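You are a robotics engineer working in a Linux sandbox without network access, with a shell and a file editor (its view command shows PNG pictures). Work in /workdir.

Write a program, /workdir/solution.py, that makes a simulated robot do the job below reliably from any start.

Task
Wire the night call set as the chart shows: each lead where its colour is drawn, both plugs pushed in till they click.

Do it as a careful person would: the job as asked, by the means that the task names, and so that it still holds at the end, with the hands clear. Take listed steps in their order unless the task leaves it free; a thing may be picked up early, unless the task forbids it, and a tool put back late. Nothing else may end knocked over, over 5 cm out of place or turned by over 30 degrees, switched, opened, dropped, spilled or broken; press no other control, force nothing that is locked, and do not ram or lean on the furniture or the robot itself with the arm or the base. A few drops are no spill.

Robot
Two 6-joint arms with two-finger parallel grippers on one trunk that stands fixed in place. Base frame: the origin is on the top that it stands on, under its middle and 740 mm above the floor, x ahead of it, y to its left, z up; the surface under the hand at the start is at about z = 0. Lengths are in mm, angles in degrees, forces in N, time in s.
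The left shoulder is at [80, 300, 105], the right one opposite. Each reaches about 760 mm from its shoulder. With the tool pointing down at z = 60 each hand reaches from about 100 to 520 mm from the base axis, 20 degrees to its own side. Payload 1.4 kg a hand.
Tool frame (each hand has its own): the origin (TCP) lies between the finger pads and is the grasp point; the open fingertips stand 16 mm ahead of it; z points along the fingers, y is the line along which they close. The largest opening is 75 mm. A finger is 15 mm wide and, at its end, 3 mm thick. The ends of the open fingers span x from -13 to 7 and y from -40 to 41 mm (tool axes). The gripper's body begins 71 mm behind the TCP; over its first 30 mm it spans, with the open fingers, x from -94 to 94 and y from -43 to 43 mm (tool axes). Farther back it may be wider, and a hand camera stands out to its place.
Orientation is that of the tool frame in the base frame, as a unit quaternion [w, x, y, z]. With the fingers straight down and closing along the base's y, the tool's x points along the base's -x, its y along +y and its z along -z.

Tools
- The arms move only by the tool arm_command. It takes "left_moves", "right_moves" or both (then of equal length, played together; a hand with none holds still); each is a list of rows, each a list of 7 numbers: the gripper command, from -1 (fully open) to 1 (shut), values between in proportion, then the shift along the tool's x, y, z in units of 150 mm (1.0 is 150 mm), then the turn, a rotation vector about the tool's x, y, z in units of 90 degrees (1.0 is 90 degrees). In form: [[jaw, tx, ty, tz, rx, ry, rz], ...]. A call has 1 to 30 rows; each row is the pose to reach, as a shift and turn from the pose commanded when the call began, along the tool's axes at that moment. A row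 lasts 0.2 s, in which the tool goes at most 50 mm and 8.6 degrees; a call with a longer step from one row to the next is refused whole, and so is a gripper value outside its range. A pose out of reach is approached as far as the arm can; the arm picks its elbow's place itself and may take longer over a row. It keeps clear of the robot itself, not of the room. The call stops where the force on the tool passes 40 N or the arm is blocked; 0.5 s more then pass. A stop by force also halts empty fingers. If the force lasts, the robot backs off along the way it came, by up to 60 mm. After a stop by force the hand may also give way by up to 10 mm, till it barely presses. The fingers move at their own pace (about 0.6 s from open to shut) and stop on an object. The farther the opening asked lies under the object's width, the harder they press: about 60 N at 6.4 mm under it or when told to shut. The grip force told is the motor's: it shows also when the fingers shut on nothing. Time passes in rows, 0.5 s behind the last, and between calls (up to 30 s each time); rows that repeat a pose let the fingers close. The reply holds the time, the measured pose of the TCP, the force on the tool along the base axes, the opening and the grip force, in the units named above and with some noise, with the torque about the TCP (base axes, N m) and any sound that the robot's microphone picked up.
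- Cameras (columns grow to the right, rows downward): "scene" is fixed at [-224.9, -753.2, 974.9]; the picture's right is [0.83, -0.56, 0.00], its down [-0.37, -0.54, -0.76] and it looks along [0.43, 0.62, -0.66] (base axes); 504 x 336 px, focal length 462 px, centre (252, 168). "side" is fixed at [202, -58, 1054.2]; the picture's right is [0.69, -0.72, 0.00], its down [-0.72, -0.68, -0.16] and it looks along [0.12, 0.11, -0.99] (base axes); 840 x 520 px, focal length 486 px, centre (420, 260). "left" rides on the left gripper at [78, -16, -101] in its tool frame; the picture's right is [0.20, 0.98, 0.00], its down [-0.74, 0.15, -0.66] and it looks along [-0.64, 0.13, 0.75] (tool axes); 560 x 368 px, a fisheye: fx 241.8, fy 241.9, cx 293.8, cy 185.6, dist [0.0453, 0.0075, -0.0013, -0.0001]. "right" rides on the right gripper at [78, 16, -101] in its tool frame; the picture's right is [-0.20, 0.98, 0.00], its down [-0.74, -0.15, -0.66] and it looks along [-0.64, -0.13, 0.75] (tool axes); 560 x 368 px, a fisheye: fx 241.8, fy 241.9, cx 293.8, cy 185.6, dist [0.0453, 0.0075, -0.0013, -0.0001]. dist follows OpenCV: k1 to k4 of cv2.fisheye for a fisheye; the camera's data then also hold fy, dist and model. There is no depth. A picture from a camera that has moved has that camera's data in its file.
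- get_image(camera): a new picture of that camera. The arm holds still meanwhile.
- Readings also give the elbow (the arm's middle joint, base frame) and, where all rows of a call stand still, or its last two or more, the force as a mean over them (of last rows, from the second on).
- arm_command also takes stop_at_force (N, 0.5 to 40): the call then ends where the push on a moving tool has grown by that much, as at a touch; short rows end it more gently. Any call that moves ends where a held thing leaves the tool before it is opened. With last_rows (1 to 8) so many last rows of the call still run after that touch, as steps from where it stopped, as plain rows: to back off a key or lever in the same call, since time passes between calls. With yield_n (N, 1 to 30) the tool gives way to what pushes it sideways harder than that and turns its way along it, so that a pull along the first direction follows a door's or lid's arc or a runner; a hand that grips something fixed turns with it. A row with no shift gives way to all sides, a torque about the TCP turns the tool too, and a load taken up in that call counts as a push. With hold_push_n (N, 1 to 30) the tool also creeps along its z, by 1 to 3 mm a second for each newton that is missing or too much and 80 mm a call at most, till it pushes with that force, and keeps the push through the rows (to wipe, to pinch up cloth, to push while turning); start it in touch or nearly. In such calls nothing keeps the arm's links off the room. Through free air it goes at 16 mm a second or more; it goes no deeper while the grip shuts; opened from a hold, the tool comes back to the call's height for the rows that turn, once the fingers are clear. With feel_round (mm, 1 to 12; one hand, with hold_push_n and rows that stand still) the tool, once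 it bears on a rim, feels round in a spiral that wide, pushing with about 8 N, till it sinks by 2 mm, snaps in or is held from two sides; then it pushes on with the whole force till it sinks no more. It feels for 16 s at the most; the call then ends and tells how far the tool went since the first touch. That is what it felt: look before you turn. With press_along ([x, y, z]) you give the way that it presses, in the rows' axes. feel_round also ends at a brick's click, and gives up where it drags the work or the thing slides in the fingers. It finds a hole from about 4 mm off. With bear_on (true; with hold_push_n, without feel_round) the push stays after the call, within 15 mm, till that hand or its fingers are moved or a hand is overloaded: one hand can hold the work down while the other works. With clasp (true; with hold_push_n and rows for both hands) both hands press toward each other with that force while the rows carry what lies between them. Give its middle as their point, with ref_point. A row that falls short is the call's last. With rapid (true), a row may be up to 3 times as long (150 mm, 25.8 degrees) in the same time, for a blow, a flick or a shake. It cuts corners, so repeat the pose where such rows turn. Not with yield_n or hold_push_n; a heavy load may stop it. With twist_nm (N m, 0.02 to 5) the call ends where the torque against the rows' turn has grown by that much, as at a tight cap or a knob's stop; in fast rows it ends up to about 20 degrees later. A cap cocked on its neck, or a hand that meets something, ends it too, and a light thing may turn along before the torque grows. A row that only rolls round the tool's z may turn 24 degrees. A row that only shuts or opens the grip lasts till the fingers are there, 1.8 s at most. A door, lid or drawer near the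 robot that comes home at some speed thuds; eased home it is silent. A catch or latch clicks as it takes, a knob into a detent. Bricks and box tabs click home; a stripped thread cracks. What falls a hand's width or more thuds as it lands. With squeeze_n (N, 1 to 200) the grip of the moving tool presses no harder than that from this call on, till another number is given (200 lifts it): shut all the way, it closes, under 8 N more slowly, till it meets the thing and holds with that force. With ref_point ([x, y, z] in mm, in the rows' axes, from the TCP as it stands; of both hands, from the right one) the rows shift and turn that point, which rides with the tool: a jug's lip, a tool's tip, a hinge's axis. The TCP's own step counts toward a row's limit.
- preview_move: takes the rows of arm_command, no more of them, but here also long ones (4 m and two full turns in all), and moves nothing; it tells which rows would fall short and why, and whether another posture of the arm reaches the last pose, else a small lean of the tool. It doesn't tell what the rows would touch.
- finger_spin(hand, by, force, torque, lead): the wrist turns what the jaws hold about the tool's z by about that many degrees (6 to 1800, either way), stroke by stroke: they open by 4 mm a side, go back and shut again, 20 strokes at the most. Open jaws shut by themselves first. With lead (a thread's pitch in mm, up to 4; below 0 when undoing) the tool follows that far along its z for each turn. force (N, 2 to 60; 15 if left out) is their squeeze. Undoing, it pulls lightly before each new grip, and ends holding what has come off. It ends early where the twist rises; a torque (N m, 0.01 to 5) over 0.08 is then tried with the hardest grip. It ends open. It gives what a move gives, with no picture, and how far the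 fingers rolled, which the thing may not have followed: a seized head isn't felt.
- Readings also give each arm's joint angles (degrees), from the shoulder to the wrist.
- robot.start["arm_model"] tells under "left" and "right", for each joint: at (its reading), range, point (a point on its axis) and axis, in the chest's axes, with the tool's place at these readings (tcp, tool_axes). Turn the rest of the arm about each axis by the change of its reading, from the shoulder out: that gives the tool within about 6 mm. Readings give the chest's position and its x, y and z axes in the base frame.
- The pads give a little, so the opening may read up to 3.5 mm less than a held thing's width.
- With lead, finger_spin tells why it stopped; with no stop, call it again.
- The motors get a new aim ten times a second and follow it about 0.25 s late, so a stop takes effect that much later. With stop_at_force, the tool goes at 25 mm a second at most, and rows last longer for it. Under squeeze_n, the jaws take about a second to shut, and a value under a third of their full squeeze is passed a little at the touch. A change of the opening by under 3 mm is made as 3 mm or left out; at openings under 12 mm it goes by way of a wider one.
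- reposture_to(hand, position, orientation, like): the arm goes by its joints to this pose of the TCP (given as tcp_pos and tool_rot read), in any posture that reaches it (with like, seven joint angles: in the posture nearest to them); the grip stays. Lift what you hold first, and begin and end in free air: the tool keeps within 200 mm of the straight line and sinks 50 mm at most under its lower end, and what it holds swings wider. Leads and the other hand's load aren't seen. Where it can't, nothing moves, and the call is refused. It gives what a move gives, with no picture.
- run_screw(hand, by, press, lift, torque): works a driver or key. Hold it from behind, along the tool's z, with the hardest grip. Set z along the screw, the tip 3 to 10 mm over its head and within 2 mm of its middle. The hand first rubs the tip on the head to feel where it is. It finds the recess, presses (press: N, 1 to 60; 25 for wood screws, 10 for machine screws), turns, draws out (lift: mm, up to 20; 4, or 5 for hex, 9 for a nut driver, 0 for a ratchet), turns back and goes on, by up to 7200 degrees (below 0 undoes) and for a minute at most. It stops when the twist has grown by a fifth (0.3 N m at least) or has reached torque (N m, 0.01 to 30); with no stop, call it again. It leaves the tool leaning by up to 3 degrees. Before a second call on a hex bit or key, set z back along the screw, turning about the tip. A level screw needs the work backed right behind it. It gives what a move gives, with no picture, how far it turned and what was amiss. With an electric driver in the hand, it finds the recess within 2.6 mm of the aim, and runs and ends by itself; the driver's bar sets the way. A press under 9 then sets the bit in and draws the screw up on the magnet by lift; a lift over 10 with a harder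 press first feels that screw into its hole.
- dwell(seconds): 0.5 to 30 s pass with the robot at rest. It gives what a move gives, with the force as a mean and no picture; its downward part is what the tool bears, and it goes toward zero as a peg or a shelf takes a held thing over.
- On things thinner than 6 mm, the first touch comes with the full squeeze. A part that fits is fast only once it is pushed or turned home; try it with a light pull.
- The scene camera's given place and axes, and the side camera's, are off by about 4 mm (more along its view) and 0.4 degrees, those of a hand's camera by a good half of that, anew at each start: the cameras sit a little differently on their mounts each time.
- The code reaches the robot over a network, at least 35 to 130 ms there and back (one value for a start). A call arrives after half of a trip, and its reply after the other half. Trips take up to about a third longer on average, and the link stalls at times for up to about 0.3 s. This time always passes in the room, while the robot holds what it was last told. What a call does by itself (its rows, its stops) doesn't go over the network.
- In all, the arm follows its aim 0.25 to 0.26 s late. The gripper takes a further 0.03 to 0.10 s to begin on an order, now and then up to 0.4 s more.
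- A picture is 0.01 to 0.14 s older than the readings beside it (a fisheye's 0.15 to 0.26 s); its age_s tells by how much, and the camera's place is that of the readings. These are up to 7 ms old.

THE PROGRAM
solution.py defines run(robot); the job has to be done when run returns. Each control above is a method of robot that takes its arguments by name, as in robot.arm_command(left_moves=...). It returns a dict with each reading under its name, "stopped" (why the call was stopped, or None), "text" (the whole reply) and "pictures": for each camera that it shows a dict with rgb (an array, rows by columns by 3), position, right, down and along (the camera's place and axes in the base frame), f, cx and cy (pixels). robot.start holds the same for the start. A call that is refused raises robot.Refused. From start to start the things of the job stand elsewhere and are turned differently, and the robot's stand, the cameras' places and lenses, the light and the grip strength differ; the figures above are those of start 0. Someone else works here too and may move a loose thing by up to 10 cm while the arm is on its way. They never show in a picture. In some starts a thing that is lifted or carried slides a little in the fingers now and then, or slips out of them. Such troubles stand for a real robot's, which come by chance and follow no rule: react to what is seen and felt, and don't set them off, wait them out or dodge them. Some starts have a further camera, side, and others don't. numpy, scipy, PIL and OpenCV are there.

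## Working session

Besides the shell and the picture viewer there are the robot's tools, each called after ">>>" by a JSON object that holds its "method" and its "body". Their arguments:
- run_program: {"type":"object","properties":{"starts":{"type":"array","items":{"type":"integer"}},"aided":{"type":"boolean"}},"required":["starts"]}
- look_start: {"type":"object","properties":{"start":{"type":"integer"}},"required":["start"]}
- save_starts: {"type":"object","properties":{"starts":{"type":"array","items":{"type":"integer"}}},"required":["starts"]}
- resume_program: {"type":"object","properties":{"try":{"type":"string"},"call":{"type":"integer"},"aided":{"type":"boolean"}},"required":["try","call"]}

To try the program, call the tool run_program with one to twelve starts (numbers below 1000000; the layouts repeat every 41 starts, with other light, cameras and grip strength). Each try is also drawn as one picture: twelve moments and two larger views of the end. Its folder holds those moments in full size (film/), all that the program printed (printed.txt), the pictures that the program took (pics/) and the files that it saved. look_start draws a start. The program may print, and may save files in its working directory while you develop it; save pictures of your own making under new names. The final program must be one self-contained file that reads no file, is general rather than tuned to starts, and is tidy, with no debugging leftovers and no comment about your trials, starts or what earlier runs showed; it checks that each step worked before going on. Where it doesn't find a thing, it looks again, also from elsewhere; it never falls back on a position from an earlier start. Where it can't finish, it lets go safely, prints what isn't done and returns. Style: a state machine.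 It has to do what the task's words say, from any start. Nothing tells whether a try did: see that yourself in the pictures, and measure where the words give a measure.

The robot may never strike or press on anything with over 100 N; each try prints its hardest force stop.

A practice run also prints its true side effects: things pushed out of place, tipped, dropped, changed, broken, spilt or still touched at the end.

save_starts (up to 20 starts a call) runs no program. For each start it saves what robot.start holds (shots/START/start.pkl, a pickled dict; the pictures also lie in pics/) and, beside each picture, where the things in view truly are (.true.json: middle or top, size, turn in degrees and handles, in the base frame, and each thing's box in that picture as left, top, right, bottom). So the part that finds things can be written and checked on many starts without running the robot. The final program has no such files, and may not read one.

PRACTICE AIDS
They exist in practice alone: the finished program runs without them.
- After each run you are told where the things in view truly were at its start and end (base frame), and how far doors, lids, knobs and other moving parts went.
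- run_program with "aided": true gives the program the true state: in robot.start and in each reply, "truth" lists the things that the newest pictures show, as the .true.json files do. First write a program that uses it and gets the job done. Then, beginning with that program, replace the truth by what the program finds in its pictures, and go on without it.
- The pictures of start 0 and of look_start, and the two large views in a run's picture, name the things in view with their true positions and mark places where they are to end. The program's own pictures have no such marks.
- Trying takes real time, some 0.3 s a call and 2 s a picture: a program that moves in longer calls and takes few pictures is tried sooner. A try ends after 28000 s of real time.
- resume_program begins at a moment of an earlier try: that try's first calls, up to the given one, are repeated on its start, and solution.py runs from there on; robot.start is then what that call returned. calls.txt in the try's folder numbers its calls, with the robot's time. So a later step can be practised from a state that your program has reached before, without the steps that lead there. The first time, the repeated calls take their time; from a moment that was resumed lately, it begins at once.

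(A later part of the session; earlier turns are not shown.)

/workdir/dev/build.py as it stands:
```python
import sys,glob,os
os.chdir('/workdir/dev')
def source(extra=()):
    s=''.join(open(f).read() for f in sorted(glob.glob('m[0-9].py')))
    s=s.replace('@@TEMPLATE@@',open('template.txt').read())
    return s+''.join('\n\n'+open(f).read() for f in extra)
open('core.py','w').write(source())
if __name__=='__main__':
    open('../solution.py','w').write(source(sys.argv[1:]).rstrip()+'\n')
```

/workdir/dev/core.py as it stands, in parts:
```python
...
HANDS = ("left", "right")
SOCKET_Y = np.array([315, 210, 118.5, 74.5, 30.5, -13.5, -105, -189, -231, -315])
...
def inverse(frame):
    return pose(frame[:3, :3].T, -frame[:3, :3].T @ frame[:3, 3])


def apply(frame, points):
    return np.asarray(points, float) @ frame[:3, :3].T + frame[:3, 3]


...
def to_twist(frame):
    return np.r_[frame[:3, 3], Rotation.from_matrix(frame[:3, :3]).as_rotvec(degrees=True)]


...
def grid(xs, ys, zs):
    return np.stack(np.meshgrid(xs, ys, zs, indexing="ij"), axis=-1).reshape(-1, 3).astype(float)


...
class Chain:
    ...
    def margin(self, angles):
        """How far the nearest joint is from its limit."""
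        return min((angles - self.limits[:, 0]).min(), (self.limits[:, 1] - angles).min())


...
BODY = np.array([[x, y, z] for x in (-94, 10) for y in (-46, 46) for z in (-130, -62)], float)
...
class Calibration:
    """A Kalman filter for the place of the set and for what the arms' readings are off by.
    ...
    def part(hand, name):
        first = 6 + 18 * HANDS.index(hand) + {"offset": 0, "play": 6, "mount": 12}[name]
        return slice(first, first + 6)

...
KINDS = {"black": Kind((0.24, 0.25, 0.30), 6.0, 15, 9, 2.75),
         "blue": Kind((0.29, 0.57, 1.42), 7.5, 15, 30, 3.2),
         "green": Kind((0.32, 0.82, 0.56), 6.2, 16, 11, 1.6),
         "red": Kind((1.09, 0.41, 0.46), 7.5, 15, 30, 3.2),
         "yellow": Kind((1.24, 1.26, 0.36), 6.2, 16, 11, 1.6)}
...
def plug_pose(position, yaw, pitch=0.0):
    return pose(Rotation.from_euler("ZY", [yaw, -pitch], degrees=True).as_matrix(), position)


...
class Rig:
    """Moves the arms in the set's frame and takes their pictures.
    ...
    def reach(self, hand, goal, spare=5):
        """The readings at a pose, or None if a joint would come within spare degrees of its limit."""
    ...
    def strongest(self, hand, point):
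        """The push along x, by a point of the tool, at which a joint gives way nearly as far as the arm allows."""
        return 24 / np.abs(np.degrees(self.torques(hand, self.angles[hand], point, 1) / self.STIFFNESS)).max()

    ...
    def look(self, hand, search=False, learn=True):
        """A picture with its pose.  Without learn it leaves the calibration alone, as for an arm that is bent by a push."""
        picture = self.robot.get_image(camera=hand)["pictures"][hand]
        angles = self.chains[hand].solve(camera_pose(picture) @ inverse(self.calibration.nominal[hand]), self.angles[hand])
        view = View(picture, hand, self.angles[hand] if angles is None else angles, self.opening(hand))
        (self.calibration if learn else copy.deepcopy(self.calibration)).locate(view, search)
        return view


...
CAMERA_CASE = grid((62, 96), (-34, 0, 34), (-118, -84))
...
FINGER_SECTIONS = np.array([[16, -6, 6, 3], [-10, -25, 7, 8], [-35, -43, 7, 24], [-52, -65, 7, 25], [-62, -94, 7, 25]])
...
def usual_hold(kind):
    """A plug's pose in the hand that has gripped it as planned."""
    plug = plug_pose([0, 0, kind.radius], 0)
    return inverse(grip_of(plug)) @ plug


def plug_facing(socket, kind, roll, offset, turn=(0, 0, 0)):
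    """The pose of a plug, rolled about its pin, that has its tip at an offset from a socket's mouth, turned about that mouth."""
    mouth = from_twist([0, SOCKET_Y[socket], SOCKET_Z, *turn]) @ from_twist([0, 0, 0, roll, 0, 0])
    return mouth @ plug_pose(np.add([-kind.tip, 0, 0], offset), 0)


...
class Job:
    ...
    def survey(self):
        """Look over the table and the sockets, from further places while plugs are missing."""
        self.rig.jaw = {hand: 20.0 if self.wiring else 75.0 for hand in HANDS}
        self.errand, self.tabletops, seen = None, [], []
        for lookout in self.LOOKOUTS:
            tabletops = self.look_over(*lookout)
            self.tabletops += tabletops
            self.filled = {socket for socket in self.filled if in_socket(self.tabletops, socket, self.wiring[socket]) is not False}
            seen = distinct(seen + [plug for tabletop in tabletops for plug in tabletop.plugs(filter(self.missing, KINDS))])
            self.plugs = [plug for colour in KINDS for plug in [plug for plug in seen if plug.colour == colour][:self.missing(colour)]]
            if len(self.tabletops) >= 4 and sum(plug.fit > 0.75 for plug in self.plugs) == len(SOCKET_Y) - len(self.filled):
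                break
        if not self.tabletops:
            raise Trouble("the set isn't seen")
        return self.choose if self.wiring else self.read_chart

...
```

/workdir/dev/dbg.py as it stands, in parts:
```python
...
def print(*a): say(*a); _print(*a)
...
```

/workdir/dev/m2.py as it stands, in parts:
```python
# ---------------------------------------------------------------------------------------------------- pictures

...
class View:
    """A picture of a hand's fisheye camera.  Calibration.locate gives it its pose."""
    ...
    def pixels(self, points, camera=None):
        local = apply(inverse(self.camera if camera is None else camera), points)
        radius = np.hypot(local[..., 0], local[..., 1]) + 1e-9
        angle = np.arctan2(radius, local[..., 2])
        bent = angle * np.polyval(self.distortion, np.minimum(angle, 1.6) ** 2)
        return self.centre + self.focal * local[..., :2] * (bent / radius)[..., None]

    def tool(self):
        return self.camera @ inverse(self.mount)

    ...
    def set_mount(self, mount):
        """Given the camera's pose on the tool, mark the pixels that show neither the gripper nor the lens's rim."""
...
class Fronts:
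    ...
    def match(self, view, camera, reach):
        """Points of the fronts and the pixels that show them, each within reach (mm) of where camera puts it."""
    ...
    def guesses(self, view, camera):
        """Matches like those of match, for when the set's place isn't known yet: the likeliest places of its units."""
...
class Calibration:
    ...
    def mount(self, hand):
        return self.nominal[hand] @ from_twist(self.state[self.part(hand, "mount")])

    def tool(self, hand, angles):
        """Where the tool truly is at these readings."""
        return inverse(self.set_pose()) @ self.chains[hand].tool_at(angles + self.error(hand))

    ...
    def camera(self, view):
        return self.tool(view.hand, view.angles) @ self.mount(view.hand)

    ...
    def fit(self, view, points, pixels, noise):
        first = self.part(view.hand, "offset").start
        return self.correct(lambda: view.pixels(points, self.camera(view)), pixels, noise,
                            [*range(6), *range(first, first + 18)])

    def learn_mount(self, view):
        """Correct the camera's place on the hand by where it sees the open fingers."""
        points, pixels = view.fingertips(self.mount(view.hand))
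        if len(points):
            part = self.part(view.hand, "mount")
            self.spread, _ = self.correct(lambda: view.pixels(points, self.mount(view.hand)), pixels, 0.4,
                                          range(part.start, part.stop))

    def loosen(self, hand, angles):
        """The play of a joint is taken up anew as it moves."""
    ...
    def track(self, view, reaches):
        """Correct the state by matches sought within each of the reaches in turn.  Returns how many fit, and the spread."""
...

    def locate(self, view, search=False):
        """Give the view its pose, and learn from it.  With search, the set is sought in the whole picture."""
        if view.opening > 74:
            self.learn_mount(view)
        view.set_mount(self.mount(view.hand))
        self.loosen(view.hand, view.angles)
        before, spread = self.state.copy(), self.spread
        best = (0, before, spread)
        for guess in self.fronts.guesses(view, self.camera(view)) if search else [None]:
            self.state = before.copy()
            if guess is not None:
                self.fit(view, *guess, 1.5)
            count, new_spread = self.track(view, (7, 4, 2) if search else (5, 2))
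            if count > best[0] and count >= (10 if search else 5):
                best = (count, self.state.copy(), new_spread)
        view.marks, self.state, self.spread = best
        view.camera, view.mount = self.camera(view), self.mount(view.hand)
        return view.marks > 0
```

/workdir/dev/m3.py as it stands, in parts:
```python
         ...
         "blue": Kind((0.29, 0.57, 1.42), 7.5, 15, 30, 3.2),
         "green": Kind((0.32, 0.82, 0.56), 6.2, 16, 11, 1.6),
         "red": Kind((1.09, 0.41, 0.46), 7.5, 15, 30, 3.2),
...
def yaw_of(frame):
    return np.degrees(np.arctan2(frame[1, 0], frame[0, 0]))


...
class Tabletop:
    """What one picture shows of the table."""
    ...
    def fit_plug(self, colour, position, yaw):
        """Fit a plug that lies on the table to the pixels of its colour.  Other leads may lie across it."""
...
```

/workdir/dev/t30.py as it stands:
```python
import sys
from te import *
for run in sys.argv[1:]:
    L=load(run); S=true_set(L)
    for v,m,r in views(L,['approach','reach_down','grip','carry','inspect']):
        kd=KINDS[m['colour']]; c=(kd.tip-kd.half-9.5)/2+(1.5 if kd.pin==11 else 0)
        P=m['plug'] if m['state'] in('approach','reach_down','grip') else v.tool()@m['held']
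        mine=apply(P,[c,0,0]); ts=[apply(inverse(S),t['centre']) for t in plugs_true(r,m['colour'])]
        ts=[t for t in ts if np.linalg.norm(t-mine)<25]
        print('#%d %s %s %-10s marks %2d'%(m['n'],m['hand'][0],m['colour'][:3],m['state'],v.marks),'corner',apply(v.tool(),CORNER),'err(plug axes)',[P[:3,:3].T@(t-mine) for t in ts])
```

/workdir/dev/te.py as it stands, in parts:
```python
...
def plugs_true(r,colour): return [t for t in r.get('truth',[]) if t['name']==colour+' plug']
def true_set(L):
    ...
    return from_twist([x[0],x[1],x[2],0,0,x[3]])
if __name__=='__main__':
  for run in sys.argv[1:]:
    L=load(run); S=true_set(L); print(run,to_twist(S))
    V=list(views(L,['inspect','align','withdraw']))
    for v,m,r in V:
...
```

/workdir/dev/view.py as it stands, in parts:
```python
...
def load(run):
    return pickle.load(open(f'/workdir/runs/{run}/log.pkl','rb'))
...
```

```bash
cd /workdir/dev; cat > t31.py <<'EOF'
import sys,time
from te import *
def replay(L, setup=None, verbose=None):
    st=L['log'][0][2]
    class R: start=st
    rig=Rig(R); cal=rig.calibration
    if setup: setup(cal)
    for hand in HANDS: cal.locate(View(st['pictures'][hand],hand,rig.angles[hand],75.0),True)
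    out=[]; un=set(HANDS)
    for name,kw,r,m in L['log']:
        if name=='get_image' and 'camera' in m and m['state'] not in('read_chart','withdraw'):
            v=View(r['pictures'][m['hand']], m['hand'], m['angles'], m['opening'])
            before=cal.tool(m['hand'],m['angles'])
            cal.locate(v, m['hand'] in un)
            if v.marks: un.discard(m['hand'])
            pts,px=cal.fronts.match(v,v.camera,2)
            res=np.linalg.norm(v.pixels(pts)-px,axis=1) if len(pts) else np.zeros(1)
            out.append((m,v,to_twist(inverse(before)@v.tool()),len(pts),np.median(res)))
    return out
if __name__=='__main__':
    L=load(sys.argv[1])
    for m,v,d,n,res in replay(L):
        if m['state']!='survey' or v.marks<8: print('#%d %s %-10s marks %2d (was %2d) of %2d res %.2f'%(m['n'],m['hand'][0],m['state'],v.marks,m['marks'],n,res),'innov',d)
EOF
python3 - <<'EOF'
s=open('/workdir/dev/m2.py').read()
a=s.index('    def locate(self, view, search=False):')
s=s[:a]+'''    def locate(self, view, search=False):
        """Give the view its pose, and learn from it.  With search, the set is sought in the whole picture."""
        if view.opening > 74:
            self.learn_mount(view)
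        view.set_mount(self.mount(view.hand))
        self.loosen(view.hand, view.angles)
        before = self.state.copy()
        best = (0, before, self.spread)
        if search:
            attempts = [(guess, (7, 4, 2), 10) for guess in self.fronts.guesses(view, self.camera(view))]
        else:
            attempts = [(None, (5, 2), 5), (None, (12, 5, 2), 6)]
        for guess, reaches, fewest in attempts:
            self.state = before.copy()
            if guess is not None:
                self.fit(view, *guess, 1.5)
            count, spread = self.track(view, reaches)
            if count > best[0] and count >= fewest:
                best = (count, self.state.copy(), spread)
            if best[0] >= 10 and not search:
                break
        view.marks, self.state, self.spread = best
        view.camera, view.mount = self.camera(view), self.mount(view.hand)


'''
open('/workdir/dev/m2.py','w').write(s)
EOF
python3 t31.py 015_start0
```

```text
#12 r approach   marks 23 (was 23) of 23 res 0.07 innov [ 1.83 -2.1  -0.28  0.23  0.02  0.07]
#16 r reach_down marks 14 (was 14) of 14 res 0.11 innov [ 0.24  1.07  0.16 -0.09 -0.12 -0.16]
#18 r grip       marks 13 (was 13) of 13 res 0.08 innov [-0.02  0.16  0.01 -0.02 -0.03 -0.01]
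#20 r carry      marks 17 (was 17) of 17 res 0.07 innov [-0.82  0.22 -0.5  -0.24 -0.02  0.1 ]
#22 r inspect    marks 16 (was 16) of 16 res 0.08 innov [-0.15 -0.1  -0.29 -0.04 -0.08 -0.06]
#25 r align      marks 17 (was 17) of 17 res 0.07 innov [-0.63 -1.52 -0.44  0.11 -0.1   0.19]
#27 r align      marks 16 (was 16) of 16 res 0.09 innov [ 0.02  0.13 -0.12 -0.02 -0.01 -0.04]
#29 r align      marks 17 (was 17) of 17 res 0.08 innov [-0.06 -0.08 -0.03 -0.01 -0.01  0.02]
#44 r approach   marks 20 (was 20) of 20 res 0.10 innov [ 1.15 -2.97 -0.41  0.43  0.2   0.11]
#48 r reach_down marks 15 (was 15) of 16 res 0.08 innov [-0.17  0.35  0.04 -0.01 -0.05 -0.06]
#50 r grip       marks 17 (was 17) of 18 res 0.10 innov [ 0.23 -0.18  0.15 -0.04  0.03  0.02]
#52 r carry      marks 19 (was 19) of 20 res 0.09 innov [ 1.03  2.25  0.5  -0.32  0.17 -0.15]
#54 r inspect    marks 17 (was 17) of 17 res 0.08 innov [-0.06 -0.09  0.21  0.01 -0.03  0.01]
#57 r align      marks 18 (was 18) of 18 res 0.11 innov [-0.86 -1.47 -1.11  0.1  -0.18  0.18]
#59 r align      marks 19 (was 19) of 19 res 0.09 innov [ 0.11 -0.35 -0.07  0.03 -0.    0.05]
#61 r align      marks 19 (was 19) of 19 res 0.09 innov [-0.01  0.08 -0.04 -0.01 -0.02 -0.  ]
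#63 r align      marks 19 (was 19) of 19 res 0.10 innov [ 0.13  0.35  0.12 -0.03  0.01 -0.05]
#78 r approach   marks 34 (was 34) of 34 res 0.10 innov [-0.24 -3.36  3.29  0.68  0.34 -0.15]
#82 r reach_down marks 20 (was 20) of 20 res 0.09 innov [-0.27  0.3   0.19 -0.09  0.03 -0.05]
#84 r grip       marks 22 (was 22) of 22 res 0.07 innov [-0.05 -0.21 -0.43 -0.    0.    0.06]
#86 r carry      marks 27 (was 27) of 27 res 0.12 innov [ 0.75  2.18 -1.5  -0.38  0.05 -0.21]
#88 r inspect    marks 16 (was 16) of 17 res 0.07 innov [-0.03 -0.17  0.47 -0.   -0.03 -0.01]
#91 r align      marks 22 (was 22) of 22 res 0.06 innov [ 0.23  0.05 -0.17  0.05  0.03  0.01]
#109 r approach   marks 16 (was 16) of 16 res 0.10 innov [ 2.59 -3.12 -0.19  0.49  0.58  0.12]
#113 r reach_down marks 11 (was 11) of 11 res 0.07 innov [ 0.55  0.29  0.15 -0.    0.06  0.06]
#115 r grip       marks 11 (was 11) of 11 res 0.06 innov [ 0.03  0.34  0.24 -0.03  0.01 -0.02]
#117 r carry      marks 33 (was 33) of 33 res 0.08 innov [ 0.86  2.99 -1.13 -0.47  0.06 -0.17]
#119 r inspect    marks 23 (was 23) of 23 res 0.08 innov [-0.23 -0.04  0.23 -0.03 -0.05 -0.  ]
#122 r align      marks 20 (was 20) of 20 res 0.09 innov [-0.24 -0.21 -0.13  0.01 -0.02  0.02]
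#124 r align      marks 19 (was 19) of 19 res 0.08 innov [ 0.15 -0.17  0.02  0.04  0.01  0.01]
#141 l approach   marks 20 (was 20) of 24 res 0.10 innov [ 1.85  1.43  1.96 -0.36  0.53  0.42]
#145 l reach_down marks 23 (was 23) of 23 res 0.09 innov [ 0.73  0.21 -0.9  -0.04  0.05  0.18]
#147 l grip       marks 26 (was 26) of 26 res 0.07 innov [ 0.05 -0.01  0.02  0.01  0.    0.02]
#149 l carry      marks 30 (was 30) of 31 res 0.09 innov [-0.11 -0.59 -3.16  0.44 -0.3   0.3 ]
#151 l inspect    marks 16 (was 16) of 18 res 0.25 innov [-1.05  1.34  0.17  0.11 -0.29 -0.05]
#154 l align      marks 17 (was 17) of 19 res 0.09 innov [ 1.81 -0.67  0.03  0.22  0.2   0.17]
#181 l inspect    marks 16 (was 16) of 18 res 0.08 innov [-1.38  1.61 -0.54 -0.11 -0.22 -0.14]
#192 l approach   marks 29 (was 29) of 31 res 0.08 innov [-0.11  1.93 -0.99 -0.22  0.05 -0.01]
#196 l reach_down marks 16 (was 16) of 17 res 0.08 innov [ 0.12  1.07 -0.52 -0.12 -0.04 -0.04]
#198 l grip       marks 17 (was 17) of 18 res 0.06 innov [ 0.04 -0.15  0.18  0.02 -0.01  0.02]
#200 l carry      marks 24 (was 24) of 24 res 0.07 innov [ 0.71 -1.16  0.9   0.22  0.21  0.13]
#202 l inspect    marks 18 (was 18) of 19 res 0.08 innov [-0.16 -0.45 -0.08  0.08 -0.1   0.14]
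#205 l align      marks 16 (was 16) of 17 res 0.07 innov [-0.59  1.61 -0.32 -0.14 -0.08 -0.27]
#207 l align      marks 16 (was 16) of 17 res 0.06 innov [ 0.21  0.15 -0.09 -0.01  0.03 -0.01]
#209 l align      marks 16 (was 16) of 17 res 0.05 innov [-0.05  0.03 -0.1  -0.   -0.01 -0.02]
#227 l approach   marks 10 (was  6) of 11 res 0.45 innov [ 2.94  2.23 -0.09 -0.55  0.74 -0.45]
#231 l reach_down marks 12 (was 12) of 13 res 0.31 innov [-0.54 -2.36  0.87  0.05  0.23  0.13]
#233 l grip       marks 13 (was 13) of 14 res 0.25 innov [-0.46 -0.13  0.06 -0.04 -0.    0.03]
#235 l carry      marks 31 (was 31) of 31 res 0.08 innov [ 0.28 -1.33 -1.27  0.38  0.01  0.18]
#237 l inspect    marks 20 (was 20) of 22 res 0.07 innov [ 0.27  0.19 -0.51 -0.01 -0.02 -0.01]
#240 l align      marks 18 (was 18) of 20 res 0.08 innov [-0.01  0.34  0.07  0.   -0.02 -0.  ]
#259 l approach   marks 20 (was 19) of 20 res 0.08 innov [ 0.26  1.26 -0.84 -0.16  0.08 -0.09]
#263 l reach_down marks 15 (was 15) of 17 res 0.10 innov [-0.1  -0.09 -0.21  0.02 -0.06  0.03]
#265 l grip       marks 15 (was 15) of 17 res 0.08 innov [ 0.13 -0.29 -0.24  0.06 -0.    0.1 ]
#267 l carry      marks 16 (was 16) of 19 res 0.13 innov [ 1.29  5.05  2.89 -0.79  0.16  0.28]
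#269 l inspect    marks  7 (was  0) of  7 res 0.28 innov [ 0.4   1.32  1.4  -0.13 -0.02 -0.06]
#272 l align      marks  9 (was  0) of  9 res 0.23 innov [ 1.78 -1.58  0.04  0.14  0.06  0.1 ]
#274 l align      marks  9 (was  0) of  9 res 0.15 innov [-0.3   0.05  0.04 -0.03 -0.05  0.01]
#282 l inspect    marks  7 (was  0) of  7 res 0.16 innov [-1.51  1.89  0.58 -0.21 -0.03 -0.17]
#285 l align      marks 10 (was  0) of 10 res 0.18 innov [ 1.71 -1.96 -0.6   0.2   0.1   0.14]
#287 l align      marks  9 (was  0) of  9 res 0.14 innov [ 0.09 -0.14 -0.14 -0.01  0.    0.04]
#295 l inspect    marks  7 (was  0) of  7 res 0.18 innov [-1.99  1.88  0.8  -0.2  -0.09 -0.2 ]
#298 l align      marks 10 (was  0) of 10 res 0.17 innov [ 1.85 -2.19 -0.77  0.22  0.08  0.23]
#300 l align      marks  9 (was  9) of  9 res 0.10 innov [-0.52 -0.46 -0.61  0.06 -0.03 -0.  ]
#302 l align      marks  9 (was  9) of  9 res 0.13 innov [ 0.68  0.7   0.53 -0.09  0.05 -0.  ]
#320 r approach   marks 16 (was 16) of 17 res 0.08 innov [ 3.17 -0.07  0.26  0.08  0.72  0.17]
#324 r reach_down marks 12 (was 12) of 13 res 0.09 innov [-0.16  0.45  0.15  0.   -0.   -0.04]
#326 r grip       marks 15 (was 15) of 16 res 0.08 innov [-0.09 -0.12 -0.29  0.05  0.    0.03]
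#328 r carry      marks 36 (was 36) of 36 res 0.08 innov [ 1.99  2.48 -0.19 -0.42  0.23 -0.34]
#330 r inspect    marks 23 (was 23) of 24 res 0.07 innov [-0.36  0.17 -0.   -0.09 -0.07  0.04]
#333 r align      marks 26 (was 26) of 27 res 0.08 innov [ 0.01  0.39  0.24 -0.03 -0.01  0.08]
#335 r align      marks 26 (was 26) of 28 res 0.09 innov [ 0.09 -0.29 -0.45  0.02  0.04  0.03]
#337 r align      marks 26 (was 26) of 28 res 0.08 innov [-0.22  0.06  0.41 -0.01 -0.04 -0.03]
#352 l approach   marks 16 (was 16) of 16 res 0.08 innov [ 1.19  1.17 -0.44 -0.21  0.14  0.26]
#358 l reach_down marks  7 (was  7) of  7 res 0.10 innov [ 1.14 -0.73 -0.54  0.12  0.01  0.21]
#360 l grip       marks  7 (was  8) of  8 res 0.06 innov [ 0.36  0.33 -0.24 -0.06  0.03  0.04]
#363 l carry      marks 16 (was 16) of 17 res 0.11 innov [-0.09 -0.37  0.47  0.07 -0.01 -0.03]
#365 l inspect    marks 17 (was 17) of 19 res 0.09 innov [ 0.02 -0.37  0.27  0.01  0.02  0.03]
#368 l align      marks 13 (was 13) of 14 res 0.07 innov [-0.2   1.7  -1.   -0.12 -0.12 -0.22]
#370 l align      marks 12 (was 12) of 13 res 0.05 innov [-0.08 -0.34  0.1   0.03 -0.01  0.04]
#372 l align      marks 12 (was 12) of 13 res 0.05 innov [-0.05  0.    0.05  0.   -0.01 -0.  ]
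#390 l approach   marks 13 (was 12) of 13 res 0.12 innov [ 0.91 -0.25 -0.27 -0.1   0.31  0.3 ]
#394 l reach_down marks  6 (was  5) of  5 res 0.10 innov [ 0.74  1.39 -0.76 -0.25  0.05 -0.26]
#396 l grip       marks  7 (was  7) of  7 res 0.08 innov [-0.11 -0.08  0.02  0.01  0.01  0.04]
#398 l carry      marks 31 (was 31) of 31 res 0.08 innov [ 2.4  -2.13  0.27  0.41  0.38  0.1 ]
#400 l inspect    marks 24 (was 24) of 26 res 0.06 innov [ 0.07 -0.12 -0.51  0.01 -0.01  0.01]
#403 l align      marks 24 (was 24) of 25 res 0.08 innov [ 0.38  0.52  0.3  -0.15  0.07 -0.04]
```

```bash
cd /workdir/dev; sed -i 's/6.2, 16, 11, 1.6/6.2, 15, 14, 1.6/' m3.py; sed -i 's/+(1.5 if kd.pin==11 else 0)//' te.py t30.py; cat > t32.py <<'EOF'
import sys
from t31 import *
def evaluate(L,setup,verbose=False):
    S=true_set(L); out=replay(L,setup); groups=[]; tab=[]; res=[]
    for m,v,d,n,r_ in out:
        r=[x for x in L['log'] if x[3].get('n')==m['n']][0][2]
        if n>4: res.append(r_)
        if m['state']=='grip': groups.append([])
        if m['state'] in('carry','inspect','align') and m['held'] is not None and groups:
            mine=apply(v.tool()@m['held'],[5,0,0])
            ts=[apply(inverse(S),t['centre']) for t in plugs_true(r,m['colour']) if abs(t['tilt']-90)<6]; ts=[t for t in ts if np.linalg.norm(t-mine)<20]
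            if ts: groups[-1].append((m['n'],m['state'],apply(inverse(v.tool()),ts[0])))
        if m['state']=='approach':
            s=Tabletop(v).fit_plug(m['colour'],m['plug'][:3,3],yaw_of(m['plug']))
            if s:
                k=s.kind; mine=apply(s.frame,[(k.pin-9)/2,0,0]); ts=[apply(inverse(S),t['centre'])-mine for t in plugs_true(r,m['colour'])]
                tab+=[t[:2] for t in ts if np.linalg.norm(t)<12]
    dev=np.concatenate([np.array([g[2] for g in G])-np.median([g[2] for g in G],axis=0) for G in groups if len(G)>2])
    e=np.linalg.norm(dev,axis=1); t=np.linalg.norm(tab,axis=1)
    print('  held rms %.2f max %.2f | table rms %.2f max %.2f | res mean %.3f max %.2f | marks %d'%(np.sqrt((e**2).mean()),e.max(),np.sqrt((t**2).mean()),t.max(),np.mean(res),np.max(res),sum(v.marks for m,v,*_ in out)))
    if verbose:
        for G in groups:
            for g in G: print(g)
            print()
if __name__=='__main__':
  L=load(sys.argv[1]); P0=Calibration.PLAY.copy()
  for f in (1,2,3.5):
    Calibration.PLAY=P0*f; print('play x',f); evaluate(L,None)
EOF
time python3 t32.py 015_start0
```

```text
play x 1
  held rms 0.69 max 2.16 | table rms 1.58 max 3.74 | res mean 0.096 max 0.45 | marks 2306
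play x 2
  held rms 0.61 max 1.22 | table rms 1.42 max 3.00 | res mean 0.077 max 0.13 | marks 2323
play x 3.5
  held rms 0.61 max 1.21 | table rms 1.38 max 2.59 | res mean 0.073 max 0.12 | marks 2325
real	0m43.655s
user	0m42.629s
sys	0m1.139s
```

```bash
cd /workdir/dev; (python3 t32.py 014_start3 > /tmp/o3 2>&1 &) ; python3 t32.py 014_start1; sleep 5; cat /tmp/o3
```

```text
play x 1
  held rms 0.50 max 1.12 | table rms 1.30 max 2.63 | res mean 0.096 max 0.26 | marks 3812
play x 2
  held rms 0.49 max 1.14 | table rms 1.38 max 2.61 | res mean 0.087 max 0.20 | marks 3819
play x 3.5
  held rms 0.49 max 1.14 | table rms 1.33 max 2.28 | res mean 0.083 max 0.15 | marks 3814
play x 1
  held rms 0.57 max 1.29 | table rms 2.80 max 11.92 | res mean 0.093 max 0.24 | marks 3692
play x 2
  held rms 0.56 max 1.32 | table rms 1.04 max 1.95 | res mean 0.084 max 0.32 | marks 3705
play x 3.5
  held rms 0.56 max 1.32 | table rms 2.52 max 10.54 | res mean 0.081 max 0.35 | marks 3706
```

```bash
cd /workdir/dev; cat > t33.py <<'EOF'
import sys
from t32 import *
def mk(sig,nug,length,shared):
    def loosen(self,hand,angles):
        keep=np.ones(self.state.size); part=self.part(hand,'play'); d=np.abs(angles-self.last_angles[hand])
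        keep[part]=nug*np.exp(-(d.mean() if shared else d)/length)
        self.state*=keep; self.spread*=np.outer(keep,keep)
        self.spread[part,part]+=np.diag((1-keep[part]**2)*self.PLAY**2); self.last_angles[hand]=angles
    Calibration.loosen=loosen; Calibration.PLAY=np.array(sig)
L=load(sys.argv[1])
for a in [([.5,.4,.4,.6,.4,.4],.9,3,0),([.5,.4,.4,.6,.4,.4],.93,25,1),([.4,.5,.6,.5,.4,.4],.9,40,0)]:
    mk(*a); print(a); evaluate(L,None)
    out=replay(L); print('   innov',{s:round(float(np.sqrt(np.mean([d[:3]@d[:3] for m,v,d,n,r in out if m['state']==s and v.marks]))),2) for s in('approach','reach_down','grip','carry','inspect','align') if any(m['state']==s for m,*_ in out)})
EOF
(python3 t33.py 014_start3 > /tmp/o3 2>&1 &) ; python3 t33.py 015_start0; sleep 45; cat /tmp/o3
```

```text
Still running in the background as job /tmp/bash_jobs.1000/80da7f03b1c8 (pid 5030).
```

```bash
cat /tmp/bash_jobs.1000/80da7f03b1c8/stdout /tmp/bash_jobs.1000/80da7f03b1c8/stderr /tmp/bash_jobs.1000/80da7f03b1c8/rc; echo ---; cat /tmp/o3; ps aux --sort=-%cpu | head -5
```

```text
([0.5, 0.4, 0.4, 0.6, 0.4, 0.4], 0.9, 3, 0)
  held rms 0.62 max 1.27 | table rms 1.38 max 2.80 | res mean 0.075 max 0.13 | marks 2323
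   innov {'approach': 4.43, 'reach_down': 1.24, 'grip': 0.41, 'carry': 4.09, 'inspect': 1.44, 'align': 1.31}
([0.5, 0.4, 0.4, 0.6, 0.4, 0.4], 0.93, 25, 1)
  held rms 0.61 max 1.25 | table rms 1.45 max 3.09 | res mean 0.076 max 0.13 | marks 2326
   innov {'approach': 4.18, 'reach_down': 1.23, 'grip': 0.38, 'carry': 3.98, 'inspect': 1.42, 'align': 1.27}
([0.4, 0.5, 0.6, 0.5, 0.4, 0.4], 0.9, 40, 0)
  held rms 0.66 max 1.56 | table rms 1.51 max 3.54 | res mean 0.078 max 0.13 | marks 2322
   innov {'approach': 3.73, 'reach_down': 1.33, 'grip': 0.36, 'carry': 3.93, 'inspect': 1.41, 'align': 1.25}
0
---
USER       PID %CPU %MEM    VSZ   RSS TTY      STAT START   TIME COMMAND
root        52  1.6  0.0      0     0 ?        S    Jan02   9:15 [kswapd0]
root         1  0.2  0.3  65380 13560 ?        S<Ll Jan02   1:12 /process_api --firecracker-init --addr 0.0.0.0:2024 --max-ws-buffer-size 32768 --block-local-connections --log-vsock-port 5002 --control-vsock-port 5001 --listen-vsock-port 2024 --tcp-readiness-only --auth-required
root      5053  0.1  0.0      0     0 ?        I    07:32   0:00 [kdamond.0]
```

```bash
cd /workdir/dev; python3 - <<'EOF'
from off import *
def clear(tool, opening, filled):
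    sections = np.linspace(FINGER_SECTIONS[:-1], FINGER_SECTIONS[1:], 5).reshape(-1, 4)
    finger = np.concatenate([grid(np.linspace(front, back, 4), [opening / 2, opening / 2 + thickness], [z]) for z, front, back, thickness in sections])
    P=np.r_[finger, finger * [1, -1, 1], BODY, CAMERA_CASE]
    x, y, z = apply(tool, P).T
    top = np.select([x > 14, x > -3, x > -14], [100, 87, 17], -10) * (np.abs(y) < 375)
    for socket in filled:
        top = np.maximum(top, 53 * ((x > -52) & (np.abs(y - SOCKET_Y[socket]) < 11)))
    c=np.where(top>0,z-top,99); i=c.argmin()
    return '%.1f at tool %s set %s'%(c[i],P[i],np.array([x[i],y[i]-SOCKET_Y[4],z[i]]))
for c in ('red','green'):
  k=KINDS[c]
  for roll in (38,32,25,10):
    for filled in ([],[5]):
      for pitch in (0,8,-8):
        held=usual_hold(k)@plug_pose([0,0,0],0,pitch)
        home=plug_facing(4,k,roll,[k.pin,0,0])@inverse(held)
        print(c,roll,filled,pitch,clear(home,2*k.radius+12,filled))
EOF
```

```text
red 38 [] 0 -3.7 at tool [-59.5  -38.25 -47.75] set [ -2.35 -80.61  83.25]
red 38 [] 8 -27.1 at tool [-34.  -29.5 -22.5] set [ -2.91 -51.29  59.93]
red 38 [] -8 12.7 at tool [ -2.  -16.5  16. ] set [-13.95 -11.21  29.75]
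red 38 [5] 0 -10.2 at tool [  7.  -29.5 -22.5] set [-43.36 -37.94  42.84]
red 38 [5] 8 -27.1 at tool [-34.  -29.5 -22.5] set [ -2.91 -51.29  59.93]
red 38 [5] -8 -13.5 at tool [  7.  -29.5 -22.5] set [-46.4  -35.36  39.55]
red 32 [] 0 4.5 at tool [-59.5  -38.25 -47.75] set [ -2.35 -75.88  91.45]
red 32 [] 8 -21.8 at tool [-34.  -29.5 -22.5] set [ -2.91 -49.15  65.19]
red 32 [] -8 14.0 at tool [ -2.  -16.5  16. ] set [-13.95 -12.45  30.99]
red 32 [5] 0 -6.2 at tool [  7.  -29.5 -22.5] set [-43.36 -37.66  46.8 ]
red 32 [5] 8 -21.8 at tool [-34.  -29.5 -22.5] set [ -2.91 -49.15  65.19]
red 32 [5] -8 -9.7 at tool [  7.  -29.5 -22.5] set [-46.4  -35.45  43.26]
red 25 [] 0 13.3 at tool [-59.5  -38.25 -47.75] set [ -2.35 -69.31 100.33]
red 25 [] 8 -16.0 at tool [-34.  -29.5 -22.5] set [ -2.91 -45.98  71.01]
red 25 [] -8 15.6 at tool [ -2.  -16.5  16. ] set [-13.95 -13.72  32.59]
red 25 [5] 0 -1.6 at tool [  7.  -29.5 -22.5] set [-43.36 -36.82  51.36]
red 25 [5] 8 -16.0 at tool [-34.  -29.5 -22.5] set [ -2.91 -45.98  71.01]
red 25 [5] -8 -5.4 at tool [  7.  -29.5 -22.5] set [-46.4  -35.05  47.57]
red 10 [] 0 21.6 at tool [ -6.  -16.5  16. ] set [-11.05 -16.11  38.56]
red 10 [] 8 -5.1 at tool [-34.  -29.5 -22.5] set [ -2.91 -36.96  81.93]
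red 10 [] -8 19.5 at tool [ -2.  -16.5  16. ] set [-13.95 -15.74  36.47]
red 10 [5] 0 7.6 at tool [  7.  -29.5 -22.5] set [-43.36 -33.19  60.57]
red 10 [5] 8 -5.1 at tool [-34.  -29.5 -22.5] set [ -2.91 -36.96  81.93]
red 10 [5] -8 7.3 at tool [  7.   -33.5  -28.75] set [-50.58 -37.21  60.34]
green 38 [] 0 -1.9 at tool [-59.5  -36.95 -47.75] set [ -2.35 -80.39  85.08]
green 38 [] 8 -25.3 at tool [-34.  -28.2 -22.5] set [ -2.73 -51.06  61.74]
green 38 [] -8 16.7 at tool [ -6.  -15.2  16. ] set [-11.16 -12.63  33.67]
green 38 [5] 0 -8.3 at tool [  7.  -28.2 -22.5] set [-43.36 -37.71  44.66]
green 38 [5] 8 -25.3 at tool [-34.  -28.2 -22.5] set [ -2.73 -51.06  61.74]
green 38 [5] -8 -11.6 at tool [  7.  -28.2 -22.5] set [-46.58 -35.13  41.36]
green 32 [] 0 6.2 at tool [-59.5  -36.95 -47.75] set [ -2.35 -75.47  93.24]
green 32 [] 8 -20.0 at tool [-34.  -28.2 -22.5] set [ -2.73 -48.73  66.97]
green 32 [] -8 18.0 at tool [ -6.  -15.2  16. ] set [-11.16 -13.45  35.04]
green 32 [5] 0 -4.4 at tool [  7.  -28.2 -22.5] set [-43.36 -37.25  48.59]
green 32 [5] 8 -20.0 at tool [-34.  -28.2 -22.5] set [ -2.73 -48.73  66.97]
green 32 [5] -8 -8.0 at tool [  7.  -28.2 -22.5] set [-46.58 -35.03  45.04]
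green 25 [] 0 15.1 at tool [-59.5  -36.95 -47.75] set [ -2.35 -68.68 102.06]
green 25 [] 8 -14.3 at tool [-34.  -28.2 -22.5] set [ -2.73 -45.35  72.73]
green 25 [] -8 19.7 at tool [ -6.  -15.2  16. ] set [-11.16 -14.22  36.73]
green 25 [5] 0 0.1 at tool [  7.  -28.2 -22.5] set [-43.36 -36.19  53.08]
green 25 [5] 8 -14.3 at tool [-34.  -28.2 -22.5] set [ -2.73 -45.35  72.73]
green 25 [5] -8 -3.7 at tool [  7.  -28.2 -22.5] set [-46.58 -34.42  49.28]
green 10 [] 0 23.1 at tool [ -6.  -15.2  16. ] set [-11.05 -15.06  40.06]
green 10 [] 8 -3.6 at tool [-34.  -28.2 -22.5] set [ -2.73 -35.9   83.43]
green 10 [] -8 23.6 at tool [ -6.  -15.2  16. ] set [-11.16 -15.15  40.6 ]
green 10 [5] 0 13.5 at tool [  7.   -32.2  -28.75] set [-46.85 -36.98  66.49]
green 10 [5] 8 -3.6 at tool [-34.  -28.2 -22.5] set [ -2.73 -35.9   83.43]
green 10 [5] -8 8.8 at tool [  7.   -32.2  -28.75] set [-50.77 -36.16  61.83]
```

```bash
cd /workdir/dev; python3 - <<'EOF'
from off import *
st=pickle.load(open('/workdir/shots/3/start.pkl','rb')) if 0 else None
import pickle
st=pickle.load(open('/workdir/shots/3/start.pkl','rb'))
class R: start=st
rig=Rig(R)
for c in ('red',):
 kind=KINDS[c]; held=usual_hold(kind); point=apply(held,[kind.tip,0,0])
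 for X in (410,487):
  print('face x',X)
  for y in (450,400,300,200,100,0,-100,-150,-200,-250):
    rig.calibration.state[:6]=[X,y-SOCKET_Y[4],0,0,0,0]
    row=[]
    for roll in (38,25,10,-10,-22,-32,-38,-45):
        g=plug_facing(4,kind,roll,[kind.pin-8,0,0])@inverse(held)
        a=rig.reach('left',g,0)
        if a is None: row.append('    -     '); continue
        rig.angles['left']=a
        row.append('m%3d F%4.1f'%(rig.chains['left'].margin(a),rig.strongest('left',point)))
    print('%5d'%y,*row,sep=' | ')
EOF
```

```text
face x 410
  450 | m 34 F22.6 | m 39 F20.6 | m 46 F20.1 | m 56 F21.6 | m 49 F23.6 | m 42 F26.1 | m 37 F28.1 | m 31 F31.0
  400 | m 34 F21.8 | m 38 F19.7 | m 43 F18.9 | m 50 F20.0 | m 53 F21.7 | m 44 F24.0 | m 39 F25.7 | m 34 F28.2
  300 | m 43 F22.4 | m 42 F19.8 | m 42 F18.3 | m 42 F18.3 | m 42 F19.4 | m 43 F21.1 | m 43 F22.5 | m 37 F24.5
  200 | m 39 F25.7 | m 51 F22.3 | m 50 F20.0 | m 43 F18.9 | m 39 F19.4 | m 36 F20.7 | m 34 F21.8 | m 32 F23.7
  100 | m 26 F30.9 | m 39 F26.5 | m 52 F23.5 | m 52 F21.7 | m 45 F21.9 | m 39 F22.9 | m 35 F24.0 | m 32 F26.0
    0 |     -      | m 20 F31.8 | m 39 F28.1 | m 61 F26.0 | m 58 F26.1 | m 50 F27.2 | m 46 F28.5 | m 41 F30.3
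 -100 |     -      |     -      | m 16 F30.9 | m 50 F30.8 | m 63 F30.2 | m 61 F29.3 | m 59 F28.7 | m 56 F27.9
 -150 |     -      |     -      |     -      | m 41 F29.6 | m 60 F29.0 | m 58 F28.3 | m 56 F27.8 | m 54 F27.2
 -200 |     -      |     -      |     -      | m 20 F28.7 | m 52 F28.2 | m 55 F27.6 | m 54 F27.2 | m 51 F26.7
 -250 |     -      |     -      |     -      |     -      | m 24 F27.6 | m 53 F27.1 | m 52 F26.7 | m 49 F26.3
face x 487
  450 | m 51 F22.4 | m 56 F20.2 | m 63 F19.4 | m 57 F20.2 | m 50 F21.8 | m 44 F23.8 | m 39 F25.3 | m 34 F27.6
  400 | m 52 F21.8 | m 55 F19.7 | m 60 F18.7 | m 61 F19.3 | m 56 F20.6 | m 46 F22.4 | m 41 F23.9 | m 35 F26.0
  300 | m 47 F22.0 | m 59 F19.6 | m 59 F18.2 | m 59 F18.2 | m 59 F19.3 | m 53 F20.8 | m 47 F22.1 | m 40 F24.0
  200 | m 41 F23.9 | m 53 F21.1 | m 61 F19.3 | m 59 F18.7 | m 56 F19.3 | m 53 F20.7 | m 52 F21.9 | m 49 F23.8
  100 | m 28 F27.1 | m 40 F23.7 | m 51 F21.5 | m 66 F20.4 | m 61 F20.9 | m 56 F22.1 | m 53 F23.3 | m 49 F25.4
    0 |     -      | m 16 F27.3 | m 36 F24.6 | m 58 F23.2 | m 71 F23.6 | m 67 F24.9 | m 62 F26.2 | m 57 F28.5
 -100 |     -      |     -      |     -      | m 45 F26.7 | m 62 F27.2 | m 66 F28.7 | m 64 F30.3 | m 61 F29.2
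 -150 |     -      |     -      |     -      | m 27 F28.7 | m 55 F29.3 | m 63 F30.1 | m 61 F29.3 | m 58 F28.3
 -200 |     -      |     -      |     -      |     -      | m 29 F30.1 | m 56 F29.1 | m 58 F28.5 | m 56 F27.7
 -250 |     -      |     -      |     -      |     -      |     -      | m 13 F28.4 | m 42 F27.8 | m 54 F27.2
```

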